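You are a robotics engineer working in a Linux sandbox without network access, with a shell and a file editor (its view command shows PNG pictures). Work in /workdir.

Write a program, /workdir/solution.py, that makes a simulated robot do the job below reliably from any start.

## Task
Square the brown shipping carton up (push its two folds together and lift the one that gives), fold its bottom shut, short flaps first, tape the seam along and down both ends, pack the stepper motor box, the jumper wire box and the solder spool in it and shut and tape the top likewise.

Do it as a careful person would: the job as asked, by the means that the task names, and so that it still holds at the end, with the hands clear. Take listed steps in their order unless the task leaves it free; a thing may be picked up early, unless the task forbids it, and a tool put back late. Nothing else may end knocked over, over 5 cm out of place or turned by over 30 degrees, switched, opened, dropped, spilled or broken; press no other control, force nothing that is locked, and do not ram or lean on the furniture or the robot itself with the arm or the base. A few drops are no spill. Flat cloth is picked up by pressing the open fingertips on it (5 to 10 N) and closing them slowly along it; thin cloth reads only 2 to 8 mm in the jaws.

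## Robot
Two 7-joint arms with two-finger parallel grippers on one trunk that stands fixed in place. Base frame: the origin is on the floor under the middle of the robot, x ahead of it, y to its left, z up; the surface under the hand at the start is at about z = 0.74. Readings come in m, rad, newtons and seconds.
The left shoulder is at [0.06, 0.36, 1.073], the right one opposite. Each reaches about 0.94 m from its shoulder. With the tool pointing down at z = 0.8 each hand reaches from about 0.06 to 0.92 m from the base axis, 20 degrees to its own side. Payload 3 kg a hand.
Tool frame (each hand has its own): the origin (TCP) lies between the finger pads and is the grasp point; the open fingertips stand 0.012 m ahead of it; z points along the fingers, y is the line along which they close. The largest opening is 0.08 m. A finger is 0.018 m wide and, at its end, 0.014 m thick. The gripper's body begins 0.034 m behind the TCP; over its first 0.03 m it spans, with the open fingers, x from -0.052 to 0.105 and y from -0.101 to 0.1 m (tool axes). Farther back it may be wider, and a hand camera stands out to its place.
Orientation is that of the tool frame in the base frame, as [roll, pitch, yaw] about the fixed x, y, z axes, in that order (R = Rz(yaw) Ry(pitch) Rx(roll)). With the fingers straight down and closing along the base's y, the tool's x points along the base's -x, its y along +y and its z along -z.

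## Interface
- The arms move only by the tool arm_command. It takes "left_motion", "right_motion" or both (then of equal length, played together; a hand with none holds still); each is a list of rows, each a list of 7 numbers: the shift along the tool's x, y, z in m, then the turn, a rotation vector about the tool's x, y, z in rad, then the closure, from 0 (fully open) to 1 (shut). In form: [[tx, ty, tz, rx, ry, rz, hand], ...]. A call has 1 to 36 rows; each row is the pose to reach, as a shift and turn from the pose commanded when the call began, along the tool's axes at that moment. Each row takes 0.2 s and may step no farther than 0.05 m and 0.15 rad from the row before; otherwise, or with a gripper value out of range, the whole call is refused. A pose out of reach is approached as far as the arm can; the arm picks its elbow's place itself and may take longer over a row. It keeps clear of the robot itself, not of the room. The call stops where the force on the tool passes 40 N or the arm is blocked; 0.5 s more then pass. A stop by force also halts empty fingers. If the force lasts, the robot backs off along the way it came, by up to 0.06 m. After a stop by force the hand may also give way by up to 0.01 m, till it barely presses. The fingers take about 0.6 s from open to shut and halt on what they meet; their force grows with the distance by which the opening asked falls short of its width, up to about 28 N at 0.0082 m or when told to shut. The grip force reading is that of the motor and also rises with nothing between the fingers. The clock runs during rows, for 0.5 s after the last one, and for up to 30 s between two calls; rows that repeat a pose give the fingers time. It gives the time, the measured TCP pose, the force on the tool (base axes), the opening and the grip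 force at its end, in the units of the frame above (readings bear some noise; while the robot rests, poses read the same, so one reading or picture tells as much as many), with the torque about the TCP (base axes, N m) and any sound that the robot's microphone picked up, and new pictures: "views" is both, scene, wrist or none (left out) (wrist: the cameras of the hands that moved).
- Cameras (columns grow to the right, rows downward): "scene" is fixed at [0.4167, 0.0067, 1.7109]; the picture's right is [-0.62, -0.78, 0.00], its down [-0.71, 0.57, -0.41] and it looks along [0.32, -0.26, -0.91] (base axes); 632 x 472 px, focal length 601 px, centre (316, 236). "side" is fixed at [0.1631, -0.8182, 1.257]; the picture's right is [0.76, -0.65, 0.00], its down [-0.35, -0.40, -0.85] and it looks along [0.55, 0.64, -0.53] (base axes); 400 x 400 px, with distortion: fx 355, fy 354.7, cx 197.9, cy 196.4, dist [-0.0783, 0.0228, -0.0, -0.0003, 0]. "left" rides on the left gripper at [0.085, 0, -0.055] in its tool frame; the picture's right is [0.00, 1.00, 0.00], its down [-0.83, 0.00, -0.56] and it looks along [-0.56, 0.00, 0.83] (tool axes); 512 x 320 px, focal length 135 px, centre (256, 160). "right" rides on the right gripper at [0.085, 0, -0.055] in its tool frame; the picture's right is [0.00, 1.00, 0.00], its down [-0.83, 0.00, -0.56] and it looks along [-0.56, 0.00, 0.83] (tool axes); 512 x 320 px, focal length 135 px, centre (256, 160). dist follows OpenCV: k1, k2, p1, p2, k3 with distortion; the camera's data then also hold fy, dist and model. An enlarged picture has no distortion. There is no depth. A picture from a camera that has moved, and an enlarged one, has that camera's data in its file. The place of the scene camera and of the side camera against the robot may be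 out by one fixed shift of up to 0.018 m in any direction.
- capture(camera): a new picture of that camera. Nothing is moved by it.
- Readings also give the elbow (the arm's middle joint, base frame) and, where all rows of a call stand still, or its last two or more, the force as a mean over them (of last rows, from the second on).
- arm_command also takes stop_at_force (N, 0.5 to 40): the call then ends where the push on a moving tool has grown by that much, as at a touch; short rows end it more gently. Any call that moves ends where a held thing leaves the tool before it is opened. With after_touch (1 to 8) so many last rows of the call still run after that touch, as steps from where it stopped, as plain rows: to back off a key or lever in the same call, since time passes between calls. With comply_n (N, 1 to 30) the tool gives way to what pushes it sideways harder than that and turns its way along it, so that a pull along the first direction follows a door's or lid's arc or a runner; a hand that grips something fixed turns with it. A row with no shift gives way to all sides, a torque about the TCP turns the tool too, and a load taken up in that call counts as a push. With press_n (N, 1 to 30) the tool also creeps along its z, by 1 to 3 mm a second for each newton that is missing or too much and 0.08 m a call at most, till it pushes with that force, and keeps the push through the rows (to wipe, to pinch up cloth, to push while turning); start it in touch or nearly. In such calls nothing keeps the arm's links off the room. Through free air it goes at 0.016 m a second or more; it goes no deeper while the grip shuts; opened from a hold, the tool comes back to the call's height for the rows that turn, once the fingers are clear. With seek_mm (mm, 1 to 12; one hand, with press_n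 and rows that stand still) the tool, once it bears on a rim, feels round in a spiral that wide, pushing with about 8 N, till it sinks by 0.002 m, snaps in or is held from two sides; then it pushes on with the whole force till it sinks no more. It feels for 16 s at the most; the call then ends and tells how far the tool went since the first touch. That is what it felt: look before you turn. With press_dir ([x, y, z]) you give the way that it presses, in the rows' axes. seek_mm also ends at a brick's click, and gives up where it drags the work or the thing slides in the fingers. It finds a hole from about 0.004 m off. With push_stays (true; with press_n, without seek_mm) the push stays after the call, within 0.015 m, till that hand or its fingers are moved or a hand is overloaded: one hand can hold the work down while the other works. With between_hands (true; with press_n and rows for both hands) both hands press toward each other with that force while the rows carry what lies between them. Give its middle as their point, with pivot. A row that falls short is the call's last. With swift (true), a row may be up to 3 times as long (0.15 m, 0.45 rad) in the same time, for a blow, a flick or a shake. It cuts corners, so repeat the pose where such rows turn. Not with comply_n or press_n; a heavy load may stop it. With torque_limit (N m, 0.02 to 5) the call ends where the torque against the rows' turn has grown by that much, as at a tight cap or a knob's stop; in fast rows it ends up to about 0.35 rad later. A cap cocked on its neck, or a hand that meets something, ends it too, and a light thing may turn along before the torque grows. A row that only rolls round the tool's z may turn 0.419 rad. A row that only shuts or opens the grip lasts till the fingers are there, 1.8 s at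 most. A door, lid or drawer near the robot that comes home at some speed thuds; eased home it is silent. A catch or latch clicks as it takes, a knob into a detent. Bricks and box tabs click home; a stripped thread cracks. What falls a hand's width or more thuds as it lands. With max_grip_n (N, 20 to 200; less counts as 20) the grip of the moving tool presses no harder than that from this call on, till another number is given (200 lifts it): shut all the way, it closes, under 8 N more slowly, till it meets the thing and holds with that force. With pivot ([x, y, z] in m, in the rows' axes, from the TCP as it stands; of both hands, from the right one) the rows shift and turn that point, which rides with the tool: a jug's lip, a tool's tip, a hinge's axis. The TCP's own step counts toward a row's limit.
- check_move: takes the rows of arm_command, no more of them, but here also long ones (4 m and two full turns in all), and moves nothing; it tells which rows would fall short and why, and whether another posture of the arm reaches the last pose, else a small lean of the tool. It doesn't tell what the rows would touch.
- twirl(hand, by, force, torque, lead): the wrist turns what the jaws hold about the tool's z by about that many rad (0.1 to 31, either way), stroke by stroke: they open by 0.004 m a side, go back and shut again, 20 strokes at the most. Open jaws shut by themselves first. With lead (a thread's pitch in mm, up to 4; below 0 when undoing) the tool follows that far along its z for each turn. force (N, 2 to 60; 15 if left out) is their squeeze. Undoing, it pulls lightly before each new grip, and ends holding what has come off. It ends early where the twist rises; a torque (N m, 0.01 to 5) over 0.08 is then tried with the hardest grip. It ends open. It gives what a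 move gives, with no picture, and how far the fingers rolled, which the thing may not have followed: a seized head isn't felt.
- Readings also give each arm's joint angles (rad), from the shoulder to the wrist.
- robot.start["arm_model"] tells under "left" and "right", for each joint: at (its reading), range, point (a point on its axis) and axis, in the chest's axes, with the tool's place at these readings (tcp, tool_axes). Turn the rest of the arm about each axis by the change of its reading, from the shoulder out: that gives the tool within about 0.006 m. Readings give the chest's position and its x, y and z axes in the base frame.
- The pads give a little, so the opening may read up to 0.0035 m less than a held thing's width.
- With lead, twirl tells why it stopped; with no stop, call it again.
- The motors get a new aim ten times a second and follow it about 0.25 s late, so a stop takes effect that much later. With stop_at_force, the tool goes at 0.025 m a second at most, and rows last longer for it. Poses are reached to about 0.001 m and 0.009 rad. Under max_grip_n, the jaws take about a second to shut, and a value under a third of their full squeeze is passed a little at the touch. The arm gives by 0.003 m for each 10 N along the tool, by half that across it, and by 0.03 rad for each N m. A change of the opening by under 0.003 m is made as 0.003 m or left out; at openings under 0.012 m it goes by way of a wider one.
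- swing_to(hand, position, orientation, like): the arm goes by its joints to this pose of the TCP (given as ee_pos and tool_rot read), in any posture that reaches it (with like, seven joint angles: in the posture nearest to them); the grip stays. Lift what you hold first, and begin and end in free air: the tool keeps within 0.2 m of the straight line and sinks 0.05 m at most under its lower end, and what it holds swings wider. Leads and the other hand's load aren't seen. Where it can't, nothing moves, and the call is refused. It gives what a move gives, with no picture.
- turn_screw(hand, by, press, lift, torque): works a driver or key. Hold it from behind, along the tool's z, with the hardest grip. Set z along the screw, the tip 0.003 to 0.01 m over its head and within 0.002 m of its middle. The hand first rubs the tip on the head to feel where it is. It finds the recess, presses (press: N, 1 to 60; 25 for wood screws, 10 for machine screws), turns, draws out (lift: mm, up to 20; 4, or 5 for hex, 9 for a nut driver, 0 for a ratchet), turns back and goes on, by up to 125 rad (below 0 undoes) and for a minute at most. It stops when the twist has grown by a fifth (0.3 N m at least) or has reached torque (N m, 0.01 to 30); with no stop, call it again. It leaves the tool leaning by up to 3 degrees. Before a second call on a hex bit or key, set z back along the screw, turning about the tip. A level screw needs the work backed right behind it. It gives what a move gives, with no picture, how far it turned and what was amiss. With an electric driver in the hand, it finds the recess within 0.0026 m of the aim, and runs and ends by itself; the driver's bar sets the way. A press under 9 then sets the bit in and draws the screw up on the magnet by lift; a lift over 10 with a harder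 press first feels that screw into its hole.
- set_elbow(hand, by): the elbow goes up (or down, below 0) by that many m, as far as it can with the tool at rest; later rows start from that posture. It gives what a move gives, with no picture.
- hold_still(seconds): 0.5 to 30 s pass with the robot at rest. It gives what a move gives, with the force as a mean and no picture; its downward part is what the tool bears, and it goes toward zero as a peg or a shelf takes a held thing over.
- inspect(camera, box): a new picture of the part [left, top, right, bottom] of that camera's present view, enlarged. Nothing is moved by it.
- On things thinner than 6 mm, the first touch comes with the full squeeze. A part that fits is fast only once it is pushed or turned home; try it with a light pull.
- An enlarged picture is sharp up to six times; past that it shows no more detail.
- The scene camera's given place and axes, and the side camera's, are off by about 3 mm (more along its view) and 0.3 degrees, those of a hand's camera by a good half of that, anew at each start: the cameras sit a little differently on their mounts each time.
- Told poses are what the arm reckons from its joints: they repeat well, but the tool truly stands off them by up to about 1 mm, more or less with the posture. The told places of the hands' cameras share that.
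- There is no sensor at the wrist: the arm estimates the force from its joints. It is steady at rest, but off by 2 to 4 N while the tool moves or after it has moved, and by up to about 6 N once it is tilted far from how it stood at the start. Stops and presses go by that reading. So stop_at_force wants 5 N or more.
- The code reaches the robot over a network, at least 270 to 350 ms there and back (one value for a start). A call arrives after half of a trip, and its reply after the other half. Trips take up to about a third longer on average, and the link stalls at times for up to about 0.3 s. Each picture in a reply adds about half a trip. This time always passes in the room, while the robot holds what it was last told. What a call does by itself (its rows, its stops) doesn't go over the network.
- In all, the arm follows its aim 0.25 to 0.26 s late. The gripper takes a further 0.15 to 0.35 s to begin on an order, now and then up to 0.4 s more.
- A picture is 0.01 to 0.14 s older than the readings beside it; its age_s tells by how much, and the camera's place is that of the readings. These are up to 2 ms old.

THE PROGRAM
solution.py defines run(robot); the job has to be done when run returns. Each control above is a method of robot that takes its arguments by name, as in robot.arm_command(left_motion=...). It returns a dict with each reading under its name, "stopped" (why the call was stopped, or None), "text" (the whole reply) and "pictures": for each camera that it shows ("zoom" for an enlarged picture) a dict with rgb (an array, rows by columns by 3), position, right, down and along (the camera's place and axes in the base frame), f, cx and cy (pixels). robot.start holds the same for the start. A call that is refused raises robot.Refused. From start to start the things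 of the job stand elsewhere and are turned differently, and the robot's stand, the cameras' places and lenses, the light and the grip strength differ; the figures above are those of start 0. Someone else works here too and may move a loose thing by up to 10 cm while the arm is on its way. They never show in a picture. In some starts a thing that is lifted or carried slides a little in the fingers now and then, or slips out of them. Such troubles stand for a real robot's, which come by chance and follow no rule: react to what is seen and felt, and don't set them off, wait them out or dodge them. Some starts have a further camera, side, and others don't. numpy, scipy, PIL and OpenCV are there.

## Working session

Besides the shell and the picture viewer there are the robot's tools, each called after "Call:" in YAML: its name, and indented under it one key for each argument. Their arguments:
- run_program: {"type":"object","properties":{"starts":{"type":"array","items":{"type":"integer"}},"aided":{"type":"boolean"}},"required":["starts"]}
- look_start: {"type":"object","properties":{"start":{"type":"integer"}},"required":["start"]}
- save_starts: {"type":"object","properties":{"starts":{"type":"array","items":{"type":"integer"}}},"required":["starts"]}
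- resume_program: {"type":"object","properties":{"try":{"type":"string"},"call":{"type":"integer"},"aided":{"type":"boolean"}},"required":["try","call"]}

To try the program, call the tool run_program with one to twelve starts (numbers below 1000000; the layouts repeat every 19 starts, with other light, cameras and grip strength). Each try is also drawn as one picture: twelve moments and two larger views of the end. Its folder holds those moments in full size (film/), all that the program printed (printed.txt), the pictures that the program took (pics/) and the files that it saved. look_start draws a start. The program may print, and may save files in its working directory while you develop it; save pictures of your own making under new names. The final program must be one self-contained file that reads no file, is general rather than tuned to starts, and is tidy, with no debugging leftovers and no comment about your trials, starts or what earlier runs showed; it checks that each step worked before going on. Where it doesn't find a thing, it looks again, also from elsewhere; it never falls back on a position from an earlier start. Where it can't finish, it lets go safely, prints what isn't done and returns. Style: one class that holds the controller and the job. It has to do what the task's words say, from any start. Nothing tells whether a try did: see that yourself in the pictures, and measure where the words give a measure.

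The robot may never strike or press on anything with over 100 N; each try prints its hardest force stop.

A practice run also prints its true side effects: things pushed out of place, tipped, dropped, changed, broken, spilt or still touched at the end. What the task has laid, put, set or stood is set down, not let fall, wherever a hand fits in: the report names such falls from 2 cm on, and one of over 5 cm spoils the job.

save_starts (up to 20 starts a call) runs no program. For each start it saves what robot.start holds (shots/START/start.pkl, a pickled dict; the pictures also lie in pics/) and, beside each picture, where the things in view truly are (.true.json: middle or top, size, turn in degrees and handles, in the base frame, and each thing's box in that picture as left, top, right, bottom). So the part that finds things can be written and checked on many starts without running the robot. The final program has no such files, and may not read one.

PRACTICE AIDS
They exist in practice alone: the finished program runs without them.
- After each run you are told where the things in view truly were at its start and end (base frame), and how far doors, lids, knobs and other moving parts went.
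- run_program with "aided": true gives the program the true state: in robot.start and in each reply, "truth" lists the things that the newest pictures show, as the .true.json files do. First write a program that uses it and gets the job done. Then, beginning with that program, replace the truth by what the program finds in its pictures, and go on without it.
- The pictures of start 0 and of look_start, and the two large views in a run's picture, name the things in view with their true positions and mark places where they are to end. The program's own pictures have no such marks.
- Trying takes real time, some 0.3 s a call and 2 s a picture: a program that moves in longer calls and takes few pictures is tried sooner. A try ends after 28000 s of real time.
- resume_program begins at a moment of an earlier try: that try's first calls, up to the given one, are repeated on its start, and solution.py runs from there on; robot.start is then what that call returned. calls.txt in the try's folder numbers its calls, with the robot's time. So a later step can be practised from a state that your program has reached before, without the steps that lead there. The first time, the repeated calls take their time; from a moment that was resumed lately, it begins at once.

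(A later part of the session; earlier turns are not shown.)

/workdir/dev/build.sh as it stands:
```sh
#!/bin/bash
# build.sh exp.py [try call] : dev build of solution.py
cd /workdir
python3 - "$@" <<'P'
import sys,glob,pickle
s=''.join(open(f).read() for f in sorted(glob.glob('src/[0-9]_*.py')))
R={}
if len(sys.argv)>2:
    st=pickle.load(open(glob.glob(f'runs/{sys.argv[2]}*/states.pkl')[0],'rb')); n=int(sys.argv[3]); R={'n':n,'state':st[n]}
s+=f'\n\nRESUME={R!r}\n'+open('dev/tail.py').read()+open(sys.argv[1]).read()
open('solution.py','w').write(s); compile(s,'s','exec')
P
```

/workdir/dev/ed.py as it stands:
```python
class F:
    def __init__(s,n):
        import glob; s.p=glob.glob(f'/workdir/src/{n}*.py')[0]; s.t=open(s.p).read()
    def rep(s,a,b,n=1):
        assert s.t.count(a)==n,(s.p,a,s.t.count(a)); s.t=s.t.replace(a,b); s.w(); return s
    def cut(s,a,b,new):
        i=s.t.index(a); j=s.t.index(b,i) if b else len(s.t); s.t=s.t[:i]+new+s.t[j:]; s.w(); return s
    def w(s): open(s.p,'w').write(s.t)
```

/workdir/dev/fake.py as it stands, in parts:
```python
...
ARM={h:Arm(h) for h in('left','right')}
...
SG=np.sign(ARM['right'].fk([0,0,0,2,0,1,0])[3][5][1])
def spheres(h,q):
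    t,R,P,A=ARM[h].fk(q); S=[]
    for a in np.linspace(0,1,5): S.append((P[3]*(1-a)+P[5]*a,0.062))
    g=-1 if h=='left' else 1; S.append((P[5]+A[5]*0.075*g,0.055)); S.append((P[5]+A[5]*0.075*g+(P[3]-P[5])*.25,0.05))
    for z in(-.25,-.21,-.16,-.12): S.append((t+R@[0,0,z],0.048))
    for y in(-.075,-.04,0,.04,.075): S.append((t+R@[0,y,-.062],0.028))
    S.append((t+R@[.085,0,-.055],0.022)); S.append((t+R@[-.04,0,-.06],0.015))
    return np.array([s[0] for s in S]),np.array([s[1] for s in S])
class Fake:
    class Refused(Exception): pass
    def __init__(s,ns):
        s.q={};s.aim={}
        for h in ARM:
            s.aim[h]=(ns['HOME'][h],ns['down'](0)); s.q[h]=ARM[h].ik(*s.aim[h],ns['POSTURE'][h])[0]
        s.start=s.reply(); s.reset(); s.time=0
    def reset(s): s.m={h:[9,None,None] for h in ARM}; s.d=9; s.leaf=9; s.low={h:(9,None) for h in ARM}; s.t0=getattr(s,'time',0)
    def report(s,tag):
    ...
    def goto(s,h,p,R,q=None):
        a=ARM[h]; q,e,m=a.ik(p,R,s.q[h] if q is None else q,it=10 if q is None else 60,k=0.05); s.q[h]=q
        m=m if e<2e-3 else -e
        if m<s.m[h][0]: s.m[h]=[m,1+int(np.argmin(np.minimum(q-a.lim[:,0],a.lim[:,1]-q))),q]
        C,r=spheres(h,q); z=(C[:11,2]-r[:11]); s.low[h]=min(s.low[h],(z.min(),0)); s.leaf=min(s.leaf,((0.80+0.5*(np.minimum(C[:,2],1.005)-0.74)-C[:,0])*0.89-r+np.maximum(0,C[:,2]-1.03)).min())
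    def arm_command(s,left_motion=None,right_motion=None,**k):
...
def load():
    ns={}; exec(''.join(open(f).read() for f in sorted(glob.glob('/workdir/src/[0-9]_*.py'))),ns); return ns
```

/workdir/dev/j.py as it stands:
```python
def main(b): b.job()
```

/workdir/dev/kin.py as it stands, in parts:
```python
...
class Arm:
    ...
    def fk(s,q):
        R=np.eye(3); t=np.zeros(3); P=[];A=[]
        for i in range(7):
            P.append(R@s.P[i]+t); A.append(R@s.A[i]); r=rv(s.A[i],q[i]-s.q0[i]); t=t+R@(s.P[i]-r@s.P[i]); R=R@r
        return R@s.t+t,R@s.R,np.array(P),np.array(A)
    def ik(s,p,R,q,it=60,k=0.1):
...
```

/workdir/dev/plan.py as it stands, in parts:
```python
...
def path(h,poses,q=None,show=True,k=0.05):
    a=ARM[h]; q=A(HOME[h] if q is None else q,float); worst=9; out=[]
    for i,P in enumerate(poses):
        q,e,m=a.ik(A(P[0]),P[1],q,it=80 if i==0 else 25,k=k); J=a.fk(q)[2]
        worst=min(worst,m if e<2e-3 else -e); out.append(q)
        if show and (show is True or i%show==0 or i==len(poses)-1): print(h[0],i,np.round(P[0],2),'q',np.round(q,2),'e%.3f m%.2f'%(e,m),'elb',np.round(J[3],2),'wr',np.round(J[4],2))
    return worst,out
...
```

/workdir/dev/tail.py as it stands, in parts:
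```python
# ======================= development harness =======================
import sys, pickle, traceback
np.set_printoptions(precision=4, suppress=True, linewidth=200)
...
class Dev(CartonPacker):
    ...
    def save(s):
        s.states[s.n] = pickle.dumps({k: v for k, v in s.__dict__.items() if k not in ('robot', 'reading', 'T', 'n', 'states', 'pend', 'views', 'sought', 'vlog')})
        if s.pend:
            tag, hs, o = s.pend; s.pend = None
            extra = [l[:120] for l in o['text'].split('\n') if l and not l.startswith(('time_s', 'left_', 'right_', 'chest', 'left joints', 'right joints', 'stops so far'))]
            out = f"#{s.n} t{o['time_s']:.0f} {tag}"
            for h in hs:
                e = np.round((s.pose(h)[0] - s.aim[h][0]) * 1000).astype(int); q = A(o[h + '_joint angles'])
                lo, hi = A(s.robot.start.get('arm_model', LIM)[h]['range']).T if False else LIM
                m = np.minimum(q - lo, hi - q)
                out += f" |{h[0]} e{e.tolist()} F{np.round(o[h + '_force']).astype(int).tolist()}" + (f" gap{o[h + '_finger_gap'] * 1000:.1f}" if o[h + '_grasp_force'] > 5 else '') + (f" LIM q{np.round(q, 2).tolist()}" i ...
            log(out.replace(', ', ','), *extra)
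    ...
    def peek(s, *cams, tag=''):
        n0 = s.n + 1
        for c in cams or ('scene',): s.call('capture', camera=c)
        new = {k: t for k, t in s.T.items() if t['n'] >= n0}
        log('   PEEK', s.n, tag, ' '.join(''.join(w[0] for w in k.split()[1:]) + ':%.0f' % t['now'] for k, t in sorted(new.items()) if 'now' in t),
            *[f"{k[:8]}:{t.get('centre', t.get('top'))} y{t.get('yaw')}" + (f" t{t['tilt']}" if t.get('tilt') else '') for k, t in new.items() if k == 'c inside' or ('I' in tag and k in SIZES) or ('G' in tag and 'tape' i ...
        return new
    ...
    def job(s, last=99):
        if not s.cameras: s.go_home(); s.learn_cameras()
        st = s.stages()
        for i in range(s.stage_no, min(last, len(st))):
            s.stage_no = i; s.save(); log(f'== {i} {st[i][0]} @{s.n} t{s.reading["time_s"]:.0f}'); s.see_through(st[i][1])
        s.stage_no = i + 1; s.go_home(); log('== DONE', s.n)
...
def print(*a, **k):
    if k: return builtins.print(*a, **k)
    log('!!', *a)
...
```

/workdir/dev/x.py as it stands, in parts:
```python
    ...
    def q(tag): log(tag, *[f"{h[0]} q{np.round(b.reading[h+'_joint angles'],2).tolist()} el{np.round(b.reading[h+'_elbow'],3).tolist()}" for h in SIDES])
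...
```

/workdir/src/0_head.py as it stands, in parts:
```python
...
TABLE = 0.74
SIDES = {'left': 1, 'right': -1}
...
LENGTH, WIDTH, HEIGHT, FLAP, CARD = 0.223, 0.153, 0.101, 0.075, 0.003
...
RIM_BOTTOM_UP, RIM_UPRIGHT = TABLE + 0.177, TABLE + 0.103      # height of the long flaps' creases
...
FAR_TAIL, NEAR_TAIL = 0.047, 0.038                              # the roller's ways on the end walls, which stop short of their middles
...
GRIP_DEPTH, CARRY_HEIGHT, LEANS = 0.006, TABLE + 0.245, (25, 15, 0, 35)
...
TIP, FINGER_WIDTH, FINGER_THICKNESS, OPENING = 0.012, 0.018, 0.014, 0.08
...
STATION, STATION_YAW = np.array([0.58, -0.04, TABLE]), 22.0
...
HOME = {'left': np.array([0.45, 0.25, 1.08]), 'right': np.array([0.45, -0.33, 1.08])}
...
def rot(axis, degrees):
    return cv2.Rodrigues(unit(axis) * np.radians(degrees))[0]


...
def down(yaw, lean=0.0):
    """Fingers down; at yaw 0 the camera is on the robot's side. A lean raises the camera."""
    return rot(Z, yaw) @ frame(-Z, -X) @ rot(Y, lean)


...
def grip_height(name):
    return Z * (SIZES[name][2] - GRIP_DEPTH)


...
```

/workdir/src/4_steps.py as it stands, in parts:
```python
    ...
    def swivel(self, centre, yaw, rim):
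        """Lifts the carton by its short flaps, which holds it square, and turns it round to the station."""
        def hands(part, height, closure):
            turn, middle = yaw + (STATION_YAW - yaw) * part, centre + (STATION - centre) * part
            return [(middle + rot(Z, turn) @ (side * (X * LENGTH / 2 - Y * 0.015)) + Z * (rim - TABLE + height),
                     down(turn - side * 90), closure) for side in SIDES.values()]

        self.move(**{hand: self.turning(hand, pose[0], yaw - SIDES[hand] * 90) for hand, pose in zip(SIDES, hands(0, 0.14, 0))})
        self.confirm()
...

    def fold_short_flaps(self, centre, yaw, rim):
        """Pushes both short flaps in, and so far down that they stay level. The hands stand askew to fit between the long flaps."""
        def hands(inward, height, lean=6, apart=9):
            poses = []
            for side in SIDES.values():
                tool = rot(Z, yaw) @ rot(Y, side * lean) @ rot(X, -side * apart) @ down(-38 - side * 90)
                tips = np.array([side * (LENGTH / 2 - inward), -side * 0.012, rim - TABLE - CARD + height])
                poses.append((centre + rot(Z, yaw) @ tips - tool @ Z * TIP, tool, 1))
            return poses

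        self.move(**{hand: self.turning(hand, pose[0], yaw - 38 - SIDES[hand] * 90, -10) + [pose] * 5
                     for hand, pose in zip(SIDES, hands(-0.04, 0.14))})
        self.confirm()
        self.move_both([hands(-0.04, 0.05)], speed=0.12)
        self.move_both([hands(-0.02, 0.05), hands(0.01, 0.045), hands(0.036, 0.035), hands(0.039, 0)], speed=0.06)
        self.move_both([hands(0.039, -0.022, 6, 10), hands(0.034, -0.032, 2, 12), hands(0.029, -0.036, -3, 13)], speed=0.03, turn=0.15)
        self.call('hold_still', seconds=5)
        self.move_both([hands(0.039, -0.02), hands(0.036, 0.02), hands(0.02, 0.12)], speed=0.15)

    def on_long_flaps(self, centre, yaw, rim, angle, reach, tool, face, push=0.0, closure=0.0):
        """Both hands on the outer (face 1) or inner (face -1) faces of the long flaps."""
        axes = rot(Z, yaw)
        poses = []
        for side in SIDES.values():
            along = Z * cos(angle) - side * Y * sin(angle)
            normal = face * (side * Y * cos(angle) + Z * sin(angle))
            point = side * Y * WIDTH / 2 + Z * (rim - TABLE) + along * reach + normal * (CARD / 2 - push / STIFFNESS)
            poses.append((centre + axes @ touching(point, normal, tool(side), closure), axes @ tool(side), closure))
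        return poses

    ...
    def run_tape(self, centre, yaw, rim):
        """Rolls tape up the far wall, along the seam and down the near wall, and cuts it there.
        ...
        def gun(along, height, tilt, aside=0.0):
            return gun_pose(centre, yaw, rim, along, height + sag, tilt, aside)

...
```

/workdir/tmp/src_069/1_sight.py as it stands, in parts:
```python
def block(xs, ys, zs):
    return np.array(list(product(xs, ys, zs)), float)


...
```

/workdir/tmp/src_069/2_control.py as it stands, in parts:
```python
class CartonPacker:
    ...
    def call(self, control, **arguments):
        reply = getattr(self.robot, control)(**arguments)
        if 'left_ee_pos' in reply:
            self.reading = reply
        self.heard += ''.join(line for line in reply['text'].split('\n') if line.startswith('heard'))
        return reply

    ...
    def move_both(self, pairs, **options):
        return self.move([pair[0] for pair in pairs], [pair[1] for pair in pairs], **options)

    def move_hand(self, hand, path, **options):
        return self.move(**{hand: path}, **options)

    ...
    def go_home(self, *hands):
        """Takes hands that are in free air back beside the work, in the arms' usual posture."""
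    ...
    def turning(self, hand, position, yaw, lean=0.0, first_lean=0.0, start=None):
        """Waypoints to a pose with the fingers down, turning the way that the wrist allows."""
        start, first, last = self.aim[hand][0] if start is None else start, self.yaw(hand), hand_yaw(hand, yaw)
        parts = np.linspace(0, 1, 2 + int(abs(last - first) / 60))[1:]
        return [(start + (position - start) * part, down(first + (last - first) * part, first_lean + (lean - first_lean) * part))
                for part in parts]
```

```bash
cd /workdir; python3 - <<'P'
import re
s=open('dev/fake.py').read()
a=s.index('def spheres'); b=s.index('class Fake')
s=s[:a]+'''def spheres(h,q):
    t,R,P,A=ARM[h].fk(q); S=[]
    z=unit_(P[5]-P[3]-(P[5]-P[3]-A[4]*(A[4]@(P[5]-P[3])))); y=A[5]*(-1 if h=='left' else 1); x=np.cross(y,z); o=P[5]
    for c,r in (((0,.05,0),.055),((0,.085,0),.045),((0,0,0),.05),((0,0,-.22),.06),((0,.05,-.18),.05),((0,.08,-.14),.032),((0,.087,-.11),.032),((0,.093,-.08),.032),((0,.097,-.05),.033),((0,0,-.3),.06)):
        S.append((o+x*c[0]+y*c[1]+z*c[2],r))
    S.append((P[3],.075))
    for zz in(-.245,-.21,-.16,-.12): S.append((t+R@[0,0,zz],0.048))
    S.append(((o+t+R@[0,0,-.21])/2,.05))
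    for yy in(-.075,-.04,0,.04,.075): S.append((t+R@[0,yy,-.062],0.028))
    S.append((t+R@[.085,0,-.055],0.022)); S.append((t+R@[-.04,0,-.06],0.015))
    return np.array([s[0] for s in S]),np.array([s[1] for s in S])
def unit_(v): return v/np.linalg.norm(v)
def gap(ql,qr):
    (a,ra),(b,rb)=spheres('left',ql),spheres('right',qr); D=np.linalg.norm(a[:,None]-b,axis=2)-ra[:,None]-rb
    return D.min(),np.unravel_index(D.argmin(),D.shape)
'''+s[b:]
s=s.replace("z=(C[:11,2]-r[:11])","z=(C[:16,2]-r[:16])")
open('dev/fake.py','w').write(s)
P
cat > tmp/f6.py <<'P'
import sys; sys.path.insert(0,'/workdir/dev')
from fake import *
ns=load(); globals().update({k:v for k,v in ns.items() if k[0]!='_'})
class B(CartonPacker):
    def confirm(s,*a): return 0*Z
    def move(s,*a,**k):
        super().move(*a,**k); g=gap(s.robot.q['left'],s.robot.q['right']); print(f'{s.robot.d:.3f} {g[0]:.3f}',*g[1],s.robot.q['left'],s.robot.q['right']); s.robot.d=9
r=Fake(ns); b=B(r)
b.fold_short_flaps(STATION,22,RIM_BOTTOM_UP)
P
python3 tmp/f6.py; python3 tmp/f5.py
```

```text
0.128 0.130 8 12 [ 0.22  0.7   0.35  1.11 -0.05  1.3  -1.34] [ 0.47 -0.31  0.11  2.46  0.22  0.87 -0.85]
0.130 0.132 8 12 [ 0.21  0.75  0.34  1.27 -0.05  1.11 -1.36] [ 0.48 -0.16  0.12  2.57  0.26  0.62 -0.9 ]
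0.004 0.004 1 12 [ 0.24  0.63  0.36  1.61 -0.04  0.87 -1.29] [ 0.46  0.15  0.11  2.34  0.23  0.54 -0.92]
0.005 0.005 8 1 [ 0.29  0.63  0.29  1.74 -0.13  0.58 -1.25] [ 0.42  0.25  0.13  2.27  0.33  0.67 -1.  ]
0.002 0.033 1 12 [ 0.23  0.54  0.37  1.43 -0.01  1.14 -1.3 ] [ 0.47 -0.11  0.1   2.3   0.2   0.83 -0.86]
square     t 29 gap0.077 leaf0.157 | l m0.54 j4 low0.821 | r m0.49 j4 low0.827
flip1      t 15 gap0.308 leaf0.120 | l m0.51 j4 low0.812 | r m0.50 j4 low0.812
swivel     t 15 gap0.002 leaf0.132 | l m0.62 j4 low1.045 | r m0.51 j4 low1.045
short      t 20 gap0.001 leaf0.098 | l m0.59 j4 low0.958 | r m0.47 j4 low0.958
long       t 13 gap0.031 leaf0.163 | l m0.56 j4 low0.951 | r m0.57 j4 low0.951
short      t 20 gap-0.000 leaf0.072 | l m0.58 j4 low0.884 | r m0.42 j4 low0.884
long       t 12 gap0.031 leaf0.097 | l m0.52 j4 low0.859 | r m0.56 j4 low0.859
2a         t 15 gap0.194 leaf0.097 | l m0.27 j5 low0.818 q[ 0.31  0.51  0.09  2.4   2.59  1.35 -1.49] | r m0.53 j4 low0.818
2b         t 15 gap0.194 leaf0.075 | l m0.33 j4 low0.799 | r m0.80 j2 low0.799
spread     t 11 gap0.033 leaf0.123 | l m0.54 j4 low0.900 | r m0.51 j4 low0.900
```

```bash
cd /workdir; cat > tmp/f7.py <<'P'
import sys; sys.path.insert(0,'/workdir/dev')
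from fake import *
ns=load(); globals().update({k:v for k,v in ns.items() if k[0]!='_'})
def hands(centre,yaw,rim,inward,height,lean,apart,turn=-38,off=.012):
    poses=[]
    for side in SIDES.values():
        tool = rot(Z, yaw) @ rot(Y, side * lean) @ rot(X, -side * apart) @ down(turn - side * 90)
        tips = np.array([side * (LENGTH / 2 - inward), -side * off, rim - TABLE - CARD + height])
        poses.append((centre + rot(Z, yaw) @ tips - tool @ Z * TIP, tool))
    return poses
Q={'left':[0.24,.63,.36,1.61,-.04,.87,-1.29],'right':[.46,.15,.11,2.34,.23,.54,-.92]}
def g(P,Q=Q):
    q=[ARM[h].ik(*p,Q[h],k=.02) for h,p in zip(SIDES,P)]
    return gap(q[0][0],q[1][0])[0] if max(q[0][1],q[1][1])<2e-3 else np.nan
if __name__=='__main__':
  np.set_printoptions(precision=3)
  for c in ((.58,-.04),(.53,-.04),(.58,0.04),(.58,-.1)):
    for yaw in (0,10,22,45,90):
        print(c,yaw,np.array([g(hands(np.r_[c,TABLE],yaw,RIM_BOTTOM_UP,i,h,l,a)) for i,h,l,a in ((.039,0,6,9),(.029,-.036,-3,13),(.039,0,15,9),(.039,0,6,20),(.029,-.036,-3,22),(.029,-.036,-3,30),(.029,-.036,10,0),(.029,-.036,10,-20))]))
P
python3 tmp/f7.py
```

```text
(0.58, -0.04) 0 [-0.017 -0.031  0.041  0.03   0.014  0.028 -0.013 -0.078]
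(0.58, -0.04) 10 [-0.01  -0.013  0.054  0.037  0.012  0.025  0.004 -0.052]
(0.58, -0.04) 22 [ 0.004  0.005  0.055  0.037  0.015  0.033  0.023 -0.018]
(0.58, -0.04) 45 [0.033 0.013 0.055 0.03  0.046 0.062 0.045 0.023]
(0.58, -0.04) 90 [0.035 0.012 0.055 0.045 0.015 0.054 0.045 0.023]
(0.53, -0.04) 0 [-0.015 -0.027  0.048  0.03   0.015  0.024  0.001 -0.011]
(0.53, -0.04) 10 [-0.008 -0.01   0.055  0.037  0.013  0.022  0.014 -0.005]
(0.53, -0.04) 22 [0.006 0.011 0.055 0.039 0.017 0.032 0.028 0.021]
(0.53, -0.04) 45 [0.035 0.021 0.055 0.031 0.048 0.062 0.045 0.023]
(0.53, -0.04) 90 [0.035 0.014 0.055 0.045 0.016 0.054 0.045 0.023]
(0.58, 0.04) 0 [-0.028 -0.044  0.036  0.023  0.006  0.045 -0.01  -0.011]
(0.58, 0.04) 10 [-0.016 -0.029  0.048  0.029  0.014  0.034  0.002 -0.006]
(0.58, 0.04) 22 [-0.007 -0.008  0.055  0.038  0.014  0.027  0.017  0.003]
(0.58, 0.04) 45 [0.026 0.01  0.055 0.027 0.034 0.06  0.04  0.023]
(0.58, 0.04) 90 [0.035 0.027 0.054 0.045 0.025 0.062 0.045 0.023]
(0.58, -0.1) 0 [-0.014 -0.023  0.043  0.035  0.007  0.022 -0.017    nan]
(0.58, -0.1) 10 [-0.004 -0.006  0.055  0.038  0.008  0.026  0.007    nan]
(0.58, -0.1) 22 [0.012 0.001 0.055 0.031 0.018 0.042 0.028   nan]
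(0.58, -0.1) 45 [0.025 0.011 0.055 0.035 0.048 0.062 0.045 0.023]
(0.58, -0.1) 90 [0.035 0.001 0.055 0.041 0.008 0.049 0.043 0.023]
```

```bash
cd /workdir; python3 - <<'P'
import sys; sys.path.insert(0,'dev')
from ed import F
f=F('4'); 
s=open('src/4_steps.py').read()
a=s.index('    def fold_short_flaps'); b=s.index('    def on_long_flaps')
s=s[:a]+'''    def fold_short_flaps(self, centre, yaw, rim):
        """Pushes both short flaps in, and so far down that they stay level.

        The open hands straddle the end walls, askew so as to fit between the long flaps. Their inner fingers do the work.
        """
        def hands(inward, height, lean=0):
            poses = []
            for side in SIDES.values():
                tool = rot(Z, yaw) @ rot(Y, side * lean) @ down(-32 - side * 90)
                pad = np.array([side * (LENGTH / 2 - inward), side * 0.006, rim - TABLE - CARD + height])
                poses.append((centre + rot(Z, yaw) @ pad - tool @ (Z * TIP - Y * OPENING / 2), tool, 0))
            return poses

        self.move(**{hand: self.turning(hand, pose[0], yaw - 32 - SIDES[hand] * 90, -10) + [pose]
                     for hand, pose in zip(SIDES, hands(-0.04, 0.11, -10))})
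        self.confirm()
        self.move_both([hands(-0.04, 0.05, -6)], speed=0.12)
        self.move_both([hands(-0.02, 0.05, -3), hands(0.005, 0.045), hands(0.03, 0.033), hands(0.035, 0)], speed=0.06)
        self.move_both([hands(0.033, -0.02), hands(0.025, -0.032), hands(0.017, -0.036)], speed=0.03)
        self.call('hold_still', seconds=5)
        self.move_both([hands(0.033, -0.02), hands(0.03, 0.02), hands(0.015, 0.12)], speed=0.15)

'''+s[b:]
open('src/4_steps.py','w').write(s)
P
cat > tmp/f6.py <<'P'
import sys; sys.path.insert(0,'/workdir/dev')
from fake import *
ns=load(); globals().update({k:v for k,v in ns.items() if k[0]!='_'})
class B(CartonPacker):
    def confirm(s,*a): return 0*Z
    def move(s,*a,**k):
        super().move(*a,**k); g=gap(s.robot.q['left'],s.robot.q['right']); print(f'{s.robot.d:.3f} {g[0]:.3f}',*g[1],s.robot.q['left'],s.robot.q['right']); s.robot.d=9
        for h in SIDES:
            p,R=s.aim[h]; L=lambda v: np.round((p+R@v-STATION)@rot(Z,22)*1000).astype(int)[:2]
            if V: print('   ',h,'tcp',L(0*Z),'fing',L(Y*.04+Z*.012),L(-Y*.04+Z*.012),'cam',L(np.array([.108,-.045,-.055])),L(np.array([.108,.045,-.055])),'body',L(np.array([.025,-.1,-.05])),L(np.array([.025,.1,-.05])))
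r=Fake(ns); b=B(r); V=1
b.fold_short_flaps(STATION,22,RIM_BOTTOM_UP)
V=0; print(); b.go_home(); b.swivel(STATION,90,RIM_BOTTOM_UP)
P
python3 tmp/f6.py
```

```text
0.055 0.055 7 12 [ 0.35  0.75  0.23  1.08 -0.31  1.23 -1.14] [ 0.49 -0.21  0.14  2.35  0.08  1.17 -0.8 ]
    left tcp [183 -15] fing [218 -36] [152   6] cam [192 100] [267  53] body [104  59] [271 -47]
    right tcp [-183   15] fing [-218   36] [-152   -6] cam [-192 -100] [-267  -53] body [-104  -59] [-271   47]
0.063 0.079 6 11 [ 0.33  0.82  0.24  1.1  -0.28  1.18 -1.16] [ 0.5  -0.16  0.15  2.49  0.06  0.92 -0.79]
    left tcp [184 -15] fing [219 -36] [152   6] cam [197 100] [273  53] body [108  59] [276 -47]
    right tcp [-184   15] fing [-219   36] [-152   -6] cam [-197 -100] [-273  -53] body [-108  -59] [-276   47]
-0.003 -0.003 8 11 [ 0.33  0.74  0.28  1.38 -0.22  1.05 -1.1 ] [ 0.47  0.1   0.14  2.37 -0.02  0.68 -0.76]
    left tcp [110 -15] fing [144 -36] [77  6] cam [129 100] [206  53] body [39 59] [208 -47]
    right tcp [-110   15] fing [-144   36] [-76  -6] cam [-129 -100] [-206  -53] body [-39 -59] [-208   47]
-0.002 0.029 7 11 [ 0.33  0.82  0.26  1.33 -0.22  1.02 -1.12] [ 0.48  0.13  0.14  2.44 -0.03  0.57 -0.74]
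    left tcp [128 -15] fing [162 -36] [94  6] cam [147 100] [224  53] body [57 59] [226 -47]
    right tcp [-128   15] fing [-162   36] [-94  -6] cam [-147 -100] [-224  -53] body [-57 -59] [-226   47]
0.001 0.028 8 12 [ 0.33  0.69  0.28  1.14 -0.18  1.33 -1.15] [ 0.48 -0.16  0.15  2.31  0.03  0.98 -0.79]
    left tcp [130 -15] fing [164 -36] [96  6] cam [149 100] [226  53] body [59 59] [228 -47]
    right tcp [-130   15] fing [-164   36] [-96  -6] cam [-149 -100] [-226  -53] body [-59 -59] [-228   47]

0.057 0.180 1 1 [ 0.12  0.09  0.31  2.02 -0.03  1.03 -1.29] [ 0.38 -0.35  0.    2.51  0.    0.98 -1.02]
0.023 0.023 16 16 [ 0.14  0.2   0.38  1.86 -0.08  1.1   0.55] [ 0.47  0.01 -0.08  2.09  0.    1.04 -2.75]
0.023 0.023 16 16 [ 0.16  0.3   0.36  1.96 -0.13  0.91  0.58] [ 0.46  0.12 -0.07  2.19  0.01  0.83 -2.76]
0.023 0.023 16 16 [ 0.16  0.3   0.35  1.96 -0.13  0.91  0.58] [ 0.45  0.12 -0.06  2.19  0.01  0.83 -2.76]
0.007 0.007 8 12 [ 0.2   0.71  0.48  1.32 -0.33  1.18 -0.49] [ 0.56 -0.01  0.06  2.33  0.    0.82 -1.34]
0.007 0.007 8 12 [ 0.2   0.72  0.47  1.34 -0.34  1.16 -0.48] [ 0.56  0.    0.06  2.34 -0.    0.8  -1.34]
0.002 0.002 8 12 [ 0.21  0.67  0.49  1.2  -0.3   1.34 -0.51] [ 0.56 -0.11  0.06  2.24  0.01  1.02 -1.34]
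```

```bash
cd /workdir; cat > tmp/f8.py <<'P'
import sys; sys.path.insert(0,'/workdir/tmp')
from f7 import *
np.set_printoptions(precision=3)
def hands(centre,yaw,rim,inward,height,lean,apart,turn,off):
    poses=[]
    for side in SIDES.values():
        tool = rot(Z, yaw) @ rot(Y, side * lean) @ rot(X,-side*apart)@ down(turn - side * 90)
        pad = np.array([side * (LENGTH / 2 - inward), side * off, rim - TABLE - CARD + height])
        poses.append((centre + rot(Z, yaw) @ pad - tool @ (Z * TIP - Y * OPENING / 2), tool))
    return poses
def flapclear(P,rim):
    p,R=P[0]; pts=np.vstack([block(np.linspace(.03,.108,12),np.linspace(-.045,.045,9),(-.08,-.055,-.03)),block((-.025,.025),np.linspace(-.101,.101,15),(-.034,-.06,-.09)),block((-.052,),(-.015,.015),(-.04,-.07))])
    w=(p+pts@R.T-STATION)@rot(Z,22); w=w[(abs(w[:,0])<.113)&(w[:,2]<rim-TABLE+.076)]
    return .075-w[:,1].max(), .075+w[:,1].min()
for turn,off,apart,lean in ((-32,.006,0,0),(-32,.006,8,0),(-32,-.002,12,0),(-32,0,10,5),(32,-.006,0,0),(32,-.006,5,0),(32,-.006,8,0),(32,-.006,8,5),(32,0,5,5),(35,0,5,3)):
    q={h:np.array(v)+np.r_[np.zeros(6),(0.2 if turn<0 else 1.3)*(1 if h=='left' else -1)] for h,v in Q.items()}
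    P=[hands(STATION,22,RIM_BOTTOM_UP,i,h,lean,apart,turn,off) for i,h in ((.035,0),(.033,-.02),(.017,-.036))]
    print(turn,off,apart,lean,np.array([g(p,q) for p in P]),np.array([flapclear(p,RIM_BOTTOM_UP) for p in P]).T.ravel())
print('swivel')
for off,apart in ((-.015,0),(.015,0),(0,8),(.015,8)):
    o=[]
    for turn in (90,70,50,35,22):
        P=[(STATION + rot(Z, turn) @ (side * (X * LENGTH / 2 + Y * off)) + Z * (RIM_BOTTOM_UP - TABLE + .066), rot(Z,turn)@rot(X,-side*apart)@down(- side * 90)) for side in SIDES.values()]
        o.append(g(P,{'left':[ 0.2,0.71,0.48,1.32,-0.33,1.18,-0.49],'right':[ 0.56,-0.01,0.06,2.33,0,0.82,-1.34]}))
    print(off,apart,np.array(o))
P
python3 tmp/f8.py
```

```text
-32 0.006 0 0 [-0.003  0.     0.028] [0.005 0.005 0.015 0.008 0.008 0.024]
-32 0.006 8 0 [0.023 0.026 0.054] [-0.004 -0.007  0.002  0.016  0.016  0.031]
-32 -0.002 12 0 [0.028 0.031 0.058] [-0.005 -0.005  0.003  0.012  0.012  0.028]
-32 0 10 5 [0.055 0.059 0.086] [0.006 0.005 0.005 0.012 0.012 0.028]
32 -0.006 0 0 [0.025 0.028 0.054] [-0.056 -0.056 -0.056  0.015  0.015  0.015]
32 -0.006 5 0 [0.044 0.047 0.071] [-0.061 -0.063 -0.063  0.02   0.02   0.02 ]
32 -0.006 8 0 [0.042 0.046 0.077] [-0.067 -0.067 -0.067  0.022  0.022  0.022]
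32 -0.006 8 5 [0.055 0.059 0.09 ] [-0.067 -0.067 -0.061  0.022  0.022  0.022]
32 0 5 5 [0.054 0.058 0.089] [-0.069 -0.069 -0.065  0.026  0.026  0.026]
35 0 5 3 [0.051 0.055 0.086] [-0.068 -0.07  -0.07   0.024  0.024  0.024]
swivel
-0.015 0 [0.023 0.023 0.023 0.023 0.006]
0.015 0 [0.023 0.023 0.023 0.023 0.023]
0 8 [0.019 0.019 0.019 0.019 0.019]
0.015 8 [0.031 0.031 0.031 0.031 0.031]
```

```bash
cd /workdir; cat dev/ed.py; python3 - <<'P'
import sys; sys.path.insert(0,'dev')
s=open('src/4_steps.py').read()
def rep(a,b):
    global s
    assert s.count(a)==1,a; s=s.replace(a,b)
rep("def hands(inward, height, lean=0):","def hands(inward, height, lean=5):")
rep("rot(Y, side * lean) @ down(-32 - side * 90)","rot(Y, side * lean) @ rot(X, -side * 10) @ down(-32 - side * 90)")
rep("side * 0.006, rim - TABLE - CARD","0, rim - TABLE - CARD")
rep("hands(-0.02, 0.05, -3), hands(0.005, 0.045),","hands(-0.02, 0.05, -3), hands(0.005, 0.045, 0),")
rep("hands(0.025, -0.032), hands(0.017, -0.036)","hands(0.025, -0.031), hands(0.017, -0.035)")
rep("(side * (X * LENGTH / 2 - Y * 0.015))","(side * (X * LENGTH / 2 + Y * 0.012))")
rep("down(turn - side * 90), closure) for side in SIDES.values()]\n\n        self.move(**{hand: self.turning(hand, pose[0], yaw - SIDES[hand] * 90)","down(turn - side * 90, -5), closure) for side in SIDES.values()]\n\n        self.move(**{hand: self.turning(hand, pose[0], yaw - SIDES[hand] * 90, -5)")
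open('src/4_steps.py','w').write(s)
P
sed -i 's/V=1$/V=0/' tmp/f6.py; python3 tmp/f6.py
```

```text
class F:
    def __init__(s,n):
        import glob; s.p=glob.glob(f'/workdir/src/{n}*.py')[0]; s.t=open(s.p).read()
    def rep(s,a,b,n=1):
        assert s.t.count(a)==n,(s.p,a,s.t.count(a)); s.t=s.t.replace(a,b); s.w(); return s
    def cut(s,a,b,new):
        i=s.t.index(a); j=s.t.index(b,i) if b else len(s.t); s.t=s.t[:i]+new+s.t[j:]; s.w(); return s
    def w(s): open(s.p,'w').write(s.t)
0.082 0.082 8 12 [ 0.26  0.65  0.29  1.28 -0.23  0.99 -1.18] [ 0.52 -0.23  0.06  2.37  0.24  1.14 -0.92]
0.090 0.107 8 12 [ 0.25  0.74  0.3   1.29 -0.2   0.94 -1.2 ] [ 0.53 -0.18  0.07  2.51  0.27  0.89 -0.96]
0.056 0.056 1 12 [ 0.22  0.72  0.37  1.47 -0.08  0.91 -1.2 ] [ 0.53  0.06  0.08  2.45  0.29  0.53 -1.04]
0.056 0.086 8 12 [ 0.22  0.8   0.35  1.41 -0.08  0.88 -1.23] [ 0.54  0.1   0.09  2.51  0.35  0.42 -1.09]
0.059 0.086 8 12 [ 0.22  0.65  0.37  1.26 -0.05  1.18 -1.21] [ 0.53 -0.21  0.07  2.41  0.23  0.84 -0.95]

0.115 0.223 1 1 [-0.03  0.07  0.42  2.07  0.19  0.95 -1.45] [ 0.42 -0.39 -0.09  2.57  0.19  0.89 -1.18]
0.025 0.025 16 16 [ 0.12  0.09  0.42  2.02 -0.1   0.96  0.59] [ 0.41  0.13 -0.05  1.93  0.04  1.17 -2.8 ]
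0.025 0.025 16 16 [ 0.14  0.2   0.4   2.11 -0.18  0.77  0.65] [ 0.39  0.22 -0.02  2.03  0.04  0.97 -2.8 ]
0.025 0.025 16 16 [ 0.14  0.2   0.4   2.11 -0.17  0.77  0.65] [ 0.37  0.22 -0.    2.03  0.04  0.97 -2.8 ]
0.025 0.025 16 16 [ 0.08  0.6   0.53  1.54 -0.28  1.01 -0.53] [ 0.46 -0.03  0.08  2.36  0.12  0.81 -1.5 ]
0.025 0.025 16 16 [ 0.08  0.61  0.52  1.55 -0.28  0.99 -0.53] [ 0.46 -0.02  0.08  2.37  0.12  0.78 -1.5 ]
0.025 0.025 16 16 [ 0.08  0.54  0.55  1.44 -0.24  1.16 -0.55] [ 0.46 -0.14  0.08  2.27  0.12  1.   -1.48]
```

```bash
cd /workdir; python3 - <<'P'
import sys; sys.path.insert(0,'dev')
from ed import F
F('2').rep('''    def yaw(self, hand):''','''    def reach_in(self, hand, path):
        """Moves one hand while the other makes room for it."""
        self.move(**{name: path if name == hand else (HOME[name] + Y * side * 0.2,) for name, side in SIDES.items()})

    def yaw(self, hand):''')
F('5').rep("self.move_hand(hand, self.turning(hand, press + Z * 0.2, yaw, lean) + [(press + Z * 0.07, None, 0.85)])","self.reach_in(hand, self.turning(hand, press + Z * 0.2, yaw, lean) + [(press + Z * 0.07, None, 0.85)])"
).rep('''        self.move(left=self.turning('left', np.r_[place[:2], CARRY_HEIGHT], yaw, lean)
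                  + [(place + grip_height(name) + Z * 0.065, None, 0)])''','''        self.reach_in('left', self.turning('left', np.r_[place[:2], CARRY_HEIGHT], yaw, lean)
                      + [(place + grip_height(name) + Z * 0.065, None, 0)])''')
F('4').rep('''        """Rolls tape up the far wall, along the seam and down the near wall, and cuts it there.

        Tells whether it was heard to run all the way in one piece.
        """''','''        """Rolls tape up the far wall, along the seam and down the near wall, and cuts it there.

        The seam counts as taped if the tape was heard to run all the way in one piece.
        """''').rep('''        self.move(right=[gun(-end - 0.04, -NEAR_TAIL, tilt)''','''        if all('rip' in sound and 'snap' not in sound for sound in sounds):
            self.taped = rim
        self.move(right=[gun(-end - 0.04, -NEAR_TAIL, tilt)''').rep('''        return all('rip' in sound and 'snap' not in sound for sound in sounds)\n''','')
F('6').rep('''        if self.run_tape(centre, yaw, rim):
            self.taped = rim
''','''        self.run_tape(centre, yaw, rim)
''')
P
cat > dev/x.py <<'P'
def main(b):
    b.job(5); b.peek('scene')
P
dev/build.sh dev/x.py 070_start1 165
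```

```text
(no output)
```

Call:
resume_program:
  try: "070_start1"
  call: 165
  aided: true

```text
start 1: the program ran to its end; ended at 427 s after 98 calls; force stops 0; side effects: none; picture: runs/072_start1/film.png
truly, at the start (base frame, m): stepper motor box middle [0.751, -0.094, 0.764], turned 139.0 degrees; brown shipping carton inside top [0.529, -0.103, 0.818], turned 160.0 degrees; jumper wire box middle [0.696, 0.024, 0.755], turned 73.0 degrees; solder spool middle [0.505, 0.133, 0.755], turned -120.0 degrees; brown shipping carton left top flap middle [0.518, -0.237, 0.748], turned to 0.0 degrees (shut 90.0, open 0.0); brown shipping carton front top flap middle [0.484, -0.229, 0.742], turned to 0.0 degrees (shut 90.0, open 0.0); brown shipping carton left wall middle [0.547, -0.157, 0.748], turned to 2.0 degrees (shut 90.0, open 0.0); brown shipping carton back top flap middle [0.343, -0.178, 0.751], turned to 0.0 degrees (shut 90.0, open 0.0); brown shipping carton back bottom flap middle [0.402, -0.011, 0.751], turned to 0.0 degrees (shut 90.0, open 0.0); brown shipping carton front bottom flap middle [0.543, -0.061, 0.742], turned to 0.0 degrees (shut 90.0, open 0.0); brown shipping carton right top flap middle [0.311, -0.163, 0.744], turned to -0.0 degrees (shut 90.0, open 0.0); brown shipping carton left bottom flap middle [0.575, -0.077, 0.748], turned to 0.0 degrees (shut 90.0, open 0.0); brown shipping carton back wall middle [0.372, -0.095, 0.751], turned to 178.0 degrees (shut 90.0, open 0.0); red tape gun middle [0.636, -0.584, 0.769], turned 12.0 degrees; purple resistor block middle [0.612, 0.468, 0.765], turned -90.0 degrees; brown shipping carton right bottom flap middle [0.368, -0.003, 0.744], turned to -0.0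 degrees (shut 90.0, open 0.0)
truly, at the end (base frame, m): brown shipping carton middle [0.501, -0.04, 0.866], turned -90.0 degrees; stepper motor box middle [0.739, 0.069, 0.764], turned 135.0 degrees; brown shipping carton inside top [0.578, -0.04, 0.911], turned -90.0 degrees; jumper wire box middle [0.779, 0.199, 0.755], turned 89.0 degrees; solder spool middle [0.682, 0.2, 0.755], turned -60.0 degrees; brown shipping carton right bottom flap middle [0.577, -0.152, 0.951], turned to -0.0 degrees (shut 90.0, open 0.0); brown shipping carton left bottom flap middle [0.578, 0.072, 0.951], turned to 0.3 degrees (shut 90.0, open 0.0); brown shipping carton right wall middle [0.578, -0.152, 0.866], turned to 89.9 degrees (shut 90.0, open 0.0); brown shipping carton left wall middle [0.578, 0.072, 0.866], turned to 89.9 degrees (shut 90.0, open 0.0); brown shipping carton back bottom flap middle [0.654, -0.04, 0.955], turned to 0.5 degrees (shut 90.0, open 0.0); brown shipping carton front bottom flap middle [0.501, -0.04, 0.955], turned to 0.1 degrees (shut 90.0, open 0.0); brown shipping carton back wall middle [0.655, -0.04, 0.866], turned to 90.1 degrees (shut 90.0, open 0.0); brown shipping carton right top flap middle [0.578, -0.152, 0.782], turned to -0.1 degrees (shut 90.0, open 0.0); brown shipping carton left top flap middle [0.578, 0.072, 0.782], turned to 0.0 degrees (shut 90.0, open 0.0); brown shipping carton back top flap middle [0.654, -0.04, 0.778], turned to 0.5 degrees (shut 90.0, open 0.0); brown shipping carton front top flap middle [0.501, -0.04, 0.778], turned to 0.1 degrees (shut 90.0, open 0.0)
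truly, parts that move: brown shipping carton left top flap turns from 90 (shut) to 0 (open) degrees: 0 at the start, 0 to 0 on the way, 0 at the end; brown shipping carton front top flap turns from 90 (shut) to 0 (open) degrees: 0 at the start, 0 to 0.1 on the way, 0.1 at the end; brown shipping carton left wall turns from 90 (shut) to 0 (open) degrees: 2 at the start, 2 to 131.6 on the way, 89.9 at the end; brown shipping carton back top flap turns from 90 (shut) to 0 (open) degrees: 0 at the start, 0 to 0.6 on the way, 0.5 at the end; brown shipping carton back bottom flap turns from 90 (shut) to 0 (open) degrees: 0 at the start, 0 to 0.5 on the way, 0.5 at the end; brown shipping carton front bottom flap turns from 90 (shut) to 0 (open) degrees: 0 at the start, 0 to 0.1 on the way, 0.1 at the end; brown shipping carton right top flap turns from 90 (shut) to 0 (open) degrees: -0 at the start, -0.1 to -0 on the way, -0.1 at the end; brown shipping carton left bottom flap turns from 90 (shut) to 0 (open) degrees: 0 at the start, 0 to 0.4 on the way, 0.3 at the end
```

```bash
cd /workdir; head -14 runs/072_start1/log.txt | cut -c1-260; grep -a "^#172\|^#171\|^#17[0-9]" runs/072_start1/log.txt | head -3; python3 - <<'P'
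import re
s=open('/workdir/dev/tail.py').read()
s=s.replace('''extra = [l[:120] for l in''','''extra = [re.sub(r'out of reach, approached as far as the arm can: row \\d+', 'out of reach', l)[:140] for l in''').replace('import sys, pickle, traceback','import sys, re, pickle, traceback')
open('/workdir/dev/tail.py','w').write(s)
P
```

```text
== 4 fold the bottom's long flaps @165 t288
   m168 meas slr q80 (0.604,-0.036,2,1,130,-24) d19 standing err(26,4,-87.8) T bw:90
#169 t294 fold_long_fl |l e[0,0,0] F[0,-5,-3] |r e[0,0,1] F[2,0,-1]
   m172 conf slr q68 (0.576,-0.039,2,1,130,-24) d28 standing err(-2,1,-87.8) T bw:90
!! Starting over, since the thing has been moved.
#173 t298 back_off |l e[0,0,0] F[0,-6,-3] |r e[0,0,-1] F[1,1,0]
#174 t299 go_home |l e[0,0,0] F[-1,-6,-4] |r e[0,0,-1] F[1,0,-1]
#175 t302 go_home |l e[-1,0,0] F[1,-2,-2]
#176 t304 go_home |r e[1,0,0] F[0,0,-2]
   m179 meas slr q81 (0.603,-0.034,-1,-0,129,-28) d2 standing err(25,6,89.0) T bw:90
#180 t310 fold_long_fl |l e[0,0,0] F[0,-4,-4] |r e[0,0,0] F[1,1,-1]
   m183 conf slr q69 (0.577,-0.039,-1,-0,129,-28) d27 standing err(-1,1,89.0) T bw:90
!! Starting over, since the thing has been moved.
#184 t314 back_off |l e[0,0,0] F[0,-4,-4] |r e[0,0,0] F[1,1,-1]
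#173 t298 back_off |l e[0,0,0] F[0,-6,-3] |r e[0,0,-1] F[1,1,0]
#174 t299 go_home |l e[0,0,0] F[-1,-6,-4] |r e[0,0,-1] F[1,0,-1]
#175 t302 go_home |l e[-1,0,0] F[1,-2,-2]
```

```bash
cd /workdir; sed -i "s|glob.glob(f'runs/{sys.argv\[2\]}\*/states.pkl')\[0\]|sorted(glob.glob(f'runs/{sys.argv[2]}*/states.pkl'),key=len)[0]|" dev/build.sh; grep sorted dev/build.sh | head -3; dev/build.sh dev/x.py 070_start1 165
```

```text
s=''.join(open(f).read() for f in sorted(glob.glob('src/[0-9]_*.py')))
    st=pickle.load(open(sorted(glob.glob(f'runs/{sys.argv[2]}*/states.pkl'),key=len)[0],'rb')); n=int(sys.argv[3]); R={'n':n,'state':st[n]}
```

Call:
resume_program:
  try: "070_start1"
  call: 165
  aided: true

```text
start 1: the program ran to its end; ended at 380 s after 54 calls; force stops 0; side effects: none; picture: runs/073_start1/film.png
truly, at the start (base frame, m): stepper motor box middle [0.751, -0.094, 0.764], turned 139.0 degrees; brown shipping carton inside top [0.529, -0.103, 0.818], turned 160.0 degrees; jumper wire box middle [0.696, 0.024, 0.755], turned 73.0 degrees; solder spool middle [0.505, 0.133, 0.755], turned -120.0 degrees; brown shipping carton left top flap middle [0.518, -0.237, 0.748], turned to 0.0 degrees (shut 90.0, open 0.0); brown shipping carton front top flap middle [0.484, -0.229, 0.742], turned to 0.0 degrees (shut 90.0, open 0.0); brown shipping carton left wall middle [0.547, -0.157, 0.748], turned to 2.0 degrees (shut 90.0, open 0.0); brown shipping carton back top flap middle [0.343, -0.178, 0.751], turned to 0.0 degrees (shut 90.0, open 0.0); brown shipping carton back bottom flap middle [0.402, -0.011, 0.751], turned to 0.0 degrees (shut 90.0, open 0.0); brown shipping carton front bottom flap middle [0.543, -0.061, 0.742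], turned to 0.0 degrees (shut 90.0, open 0.0); brown shipping carton right top flap middle [0.311, -0.163, 0.744], turned to -0.0 degrees (shut 90.0, open 0.0); brown shipping carton left bottom flap middle [0.575, -0.077, 0.748], turned to 0.0 degrees (shut 90.0, open 0.0); brown shipping carton back wall middle [0.372, -0.095, 0.751], turned to 178.0 degrees (shut 90.0, open 0.0); red tape gun middle [0.636, -0.584, 0.769], turned 12.0 degrees; purple resistor block middle [0.612, 0.468, 0.765], turned -90.0 degrees; brown shipping carton right bottom flap middle [0.368, -0.003, 0.744], turned to -0.0 degrees (shut 90.0, open 0.0)
truly, at the end (base frame, m): brown shipping carton middle [0.558, 0.032, 0.866], turned -160.0 degrees; stepper motor box middle [0.739, 0.069, 0.764], turned 135.0 degrees; brown shipping carton inside top [0.585, -0.04, 0.911], turned -160.0 degrees; jumper wire box middle [0.779, 0.199, 0.755], turned 89.0 degrees; solder spool middle [0.682, 0.2, 0.755], turned -60.0 degrees; brown shipping carton front bottom flap middle [0.567, 0.007, 0.945], turned to 44.1 degrees (shut 90.0, open 0.0); brown shipping carton back bottom flap middle [0.596, -0.089, 0.944], turned to 44.9 degrees (shut 90.0, open 0.0); brown shipping carton right bottom flap middle [0.513, -0.068, 0.909], turned to 97.0 degrees (shut 90.0, open 0.0); brown shipping carton right wall middle [0.477, -0.08, 0.866], turned to 87.4 degrees (shut 90.0, open 0.0); brown shipping carton back wall middle [0.605, -0.115, 0.866], turned to 92.6 degrees (shut 90.0, open 0.0); brown shipping carton left bottom flap middle [0.651, -0.014, 0.909], turned to 96.6 degrees (shut 90.0, open 0.0); brown shipping carton front top flap middle [0.559, 0.031, 0.778], turned to 1.5 degrees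 (shut 90.0, open 0.0); brown shipping carton right top flap middle [0.477, -0.08, 0.782], turned to -0.0 degrees (shut 90.0, open 0.0); brown shipping carton back top flap middle [0.605, -0.114, 0.778], turned to 0.2 degrees (shut 90.0, open 0.0); brown shipping carton left wall middle [0.687, -0.003, 0.866], turned to 87.4 degrees (shut 90.0, open 0.0); purple resistor block middle [0.612, 0.468, 0.765], turned -90.0 degrees
truly, parts that move: brown shipping carton left top flap turns from 90 (shut) to 0 (open) degrees: 0 at the start, 0 to 0 on the way, -0 at the end; brown shipping carton front top flap turns from 90 (shut) to 0 (open) degrees: 0 at the start, -0.1 to 1.8 on the way, 1.5 at the end; brown shipping carton left wall turns from 90 (shut) to 0 (open) degrees: 2 at the start, 2 to 90.2 on the way, 87.4 at the end; brown shipping carton back top flap turns from 90 (shut) to 0 (open) degrees: 0 at the start, -0.2 to 1.5 on the way, 0.2 at the end; brown shipping carton back bottom flap turns from 90 (shut) to 0 (open) degrees: 0 at the start, 0 to 90.6 on the way, 44.9 at the end; brown shipping carton front bottom flap turns from 90 (shut) to 0 (open) degrees: 0 at the start, 0 to 89.1 on the way, 44.1 at the end; brown shipping carton right top flap turns from 90 (shut) to 0 (open) degrees: -0 at the start, -0.1 to -0 on the way, -0 at the end; brown shipping carton left bottom flap turns from 90 (shut) to 0 (open) degrees: 0 at the start, 0 to 157.2 on the way, 96.6 at the end
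```

```bash
cd /workdir; cat runs/073_start1/log.txt | grep -av go_home | cut -c1-200
```

```text
== 2 line it up @165 t288
   m168 meas slr q95 (0.579,-0.039,90,0,0,-1) d0 standing err(1,1,0.3) T bw:90
#169 t296 swivel |l e[0,-1,0] F[2,0,-2] |r e[0,0,0] F[-1,0,-1]
   m172 conf slr q94 (0.579,-0.041,90,0,0,-1) d2 standing err(1,-1,0.3) T bw:90
#173 t300 swivel |l e[0,-1,0] F[1,-2,0] |r e[0,0,0] F[-1,-1,0]
#174 t303 swivel |l e[0,0,0] F[0,-2,0] gap3.5 |r e[0,0,0] F[0,-2,0] gap3.5
#175 t307 swivel |l e[0,0,1] F[0,-2,0] gap3.5 |r e[0,0,0] F[-1,-2,-1] gap3.5
#176 t308 swivel |l e[0,1,0] F[1,-1,-1] gap3.5 |r e[0,-1,0] F[0,0,0] gap3.5
#177 t311 swivel |l e[0,0,1] F[2,-1,0] |r e[0,0,0] F[-1,-1,-2]
   m183 meas slr q96 (0.581,-0.040,22,1,-1,-1) d1 standing err(1,0,-0.5) T bw:90
== 3 fold the bottom's short flaps @183 t319
   m186 meas slr q96 (0.582,-0.039,22,1,-1,-1) d1 standing err(2,1,-0.3) T bw:90
#187 t327 fold_short_f |l e[0,0,0] F[0,-2,-2] |r e[0,-1,0] F[-1,0,-1]
   m190 conf slr q93 (0.581,-0.042,22,1,-1,-1) d3 standing err(1,-2,-0.3) T bw:90
#191 t330 fold_short_f |l e[0,-1,0] F[2,-1,-1] |r e[0,0,0] F[0,-2,-1]
#192 t333 fold_short_f |l e[-1,0,2] F[0,-3,4] |r e[2,0,3] F[3,-1,4]
#193 t336 fold_short_f |l e[-1,-1,1] F[-1,-4,2] |r e[2,1,3] F[3,1,4]
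#195 t344 fold_short_f |l e[0,0,0] F[2,-3,-2] |r e[0,0,0] F[-1,-1,-2]
   m201 meas slr q95 (0.583,-0.038,20,3,108,-1) d2 standing err(1,0,0.3) T bw:93 lbf:104 rbf:104
== 4 fold the bottom's long flaps @201 t352
   m204 meas slr q95 (0.583,-0.038,20,2,107,-1) d0 standing err(1,0,0.3) T bw:93 lbf:104 rbf:104
#205 t361 fold_long_fl |l e[0,0,0] F[0,-4,-4] |r e[1,0,0] F[0,0,-1]
   m208 conf slr q90 (0.582,-0.038,20,2,107,-1) d1 standing err(1,0,0.3) T bw:93 lbf:104 rbf:104
#209 t364 fold_long_fl |l e[0,0,0] F[2,-3,-2] |r e[-1,0,1] F[1,1,0]
#210 t367 fold_long_fl |l e[-1,3,-1] F[-4,7,-4] |r e[2,-5,0] F[6,-8,-2]
#211 t369 fold_long_fl |l e[0,-1,4] F[1,-3,4] |r e[0,0,3] F[1,1,6]
#212 t371 fold_long_fl |l e[0,0,0] F[-1,-4,-5] |r e[1,-1,0] F[0,1,-1]
   m218 meas slr q94 (0.583,-0.042,20,2,100,44) d4 standing err(2,-1,0.4) T bbf:45 bw:93 fbf:44 lbf:97 rbf:97
== DONE 218
   PEEK 219  bbf:45 btf:0 bw:93 fbf:44 ftf:2 lbf:97 lw:87 rbf:97 rtf:-0 rw:87 c inside:[0.585, -0.04, 0.911] y-160.0
```

```bash
cd /workdir; dev/build.sh dev/j.py
```

```text
(no output)
```

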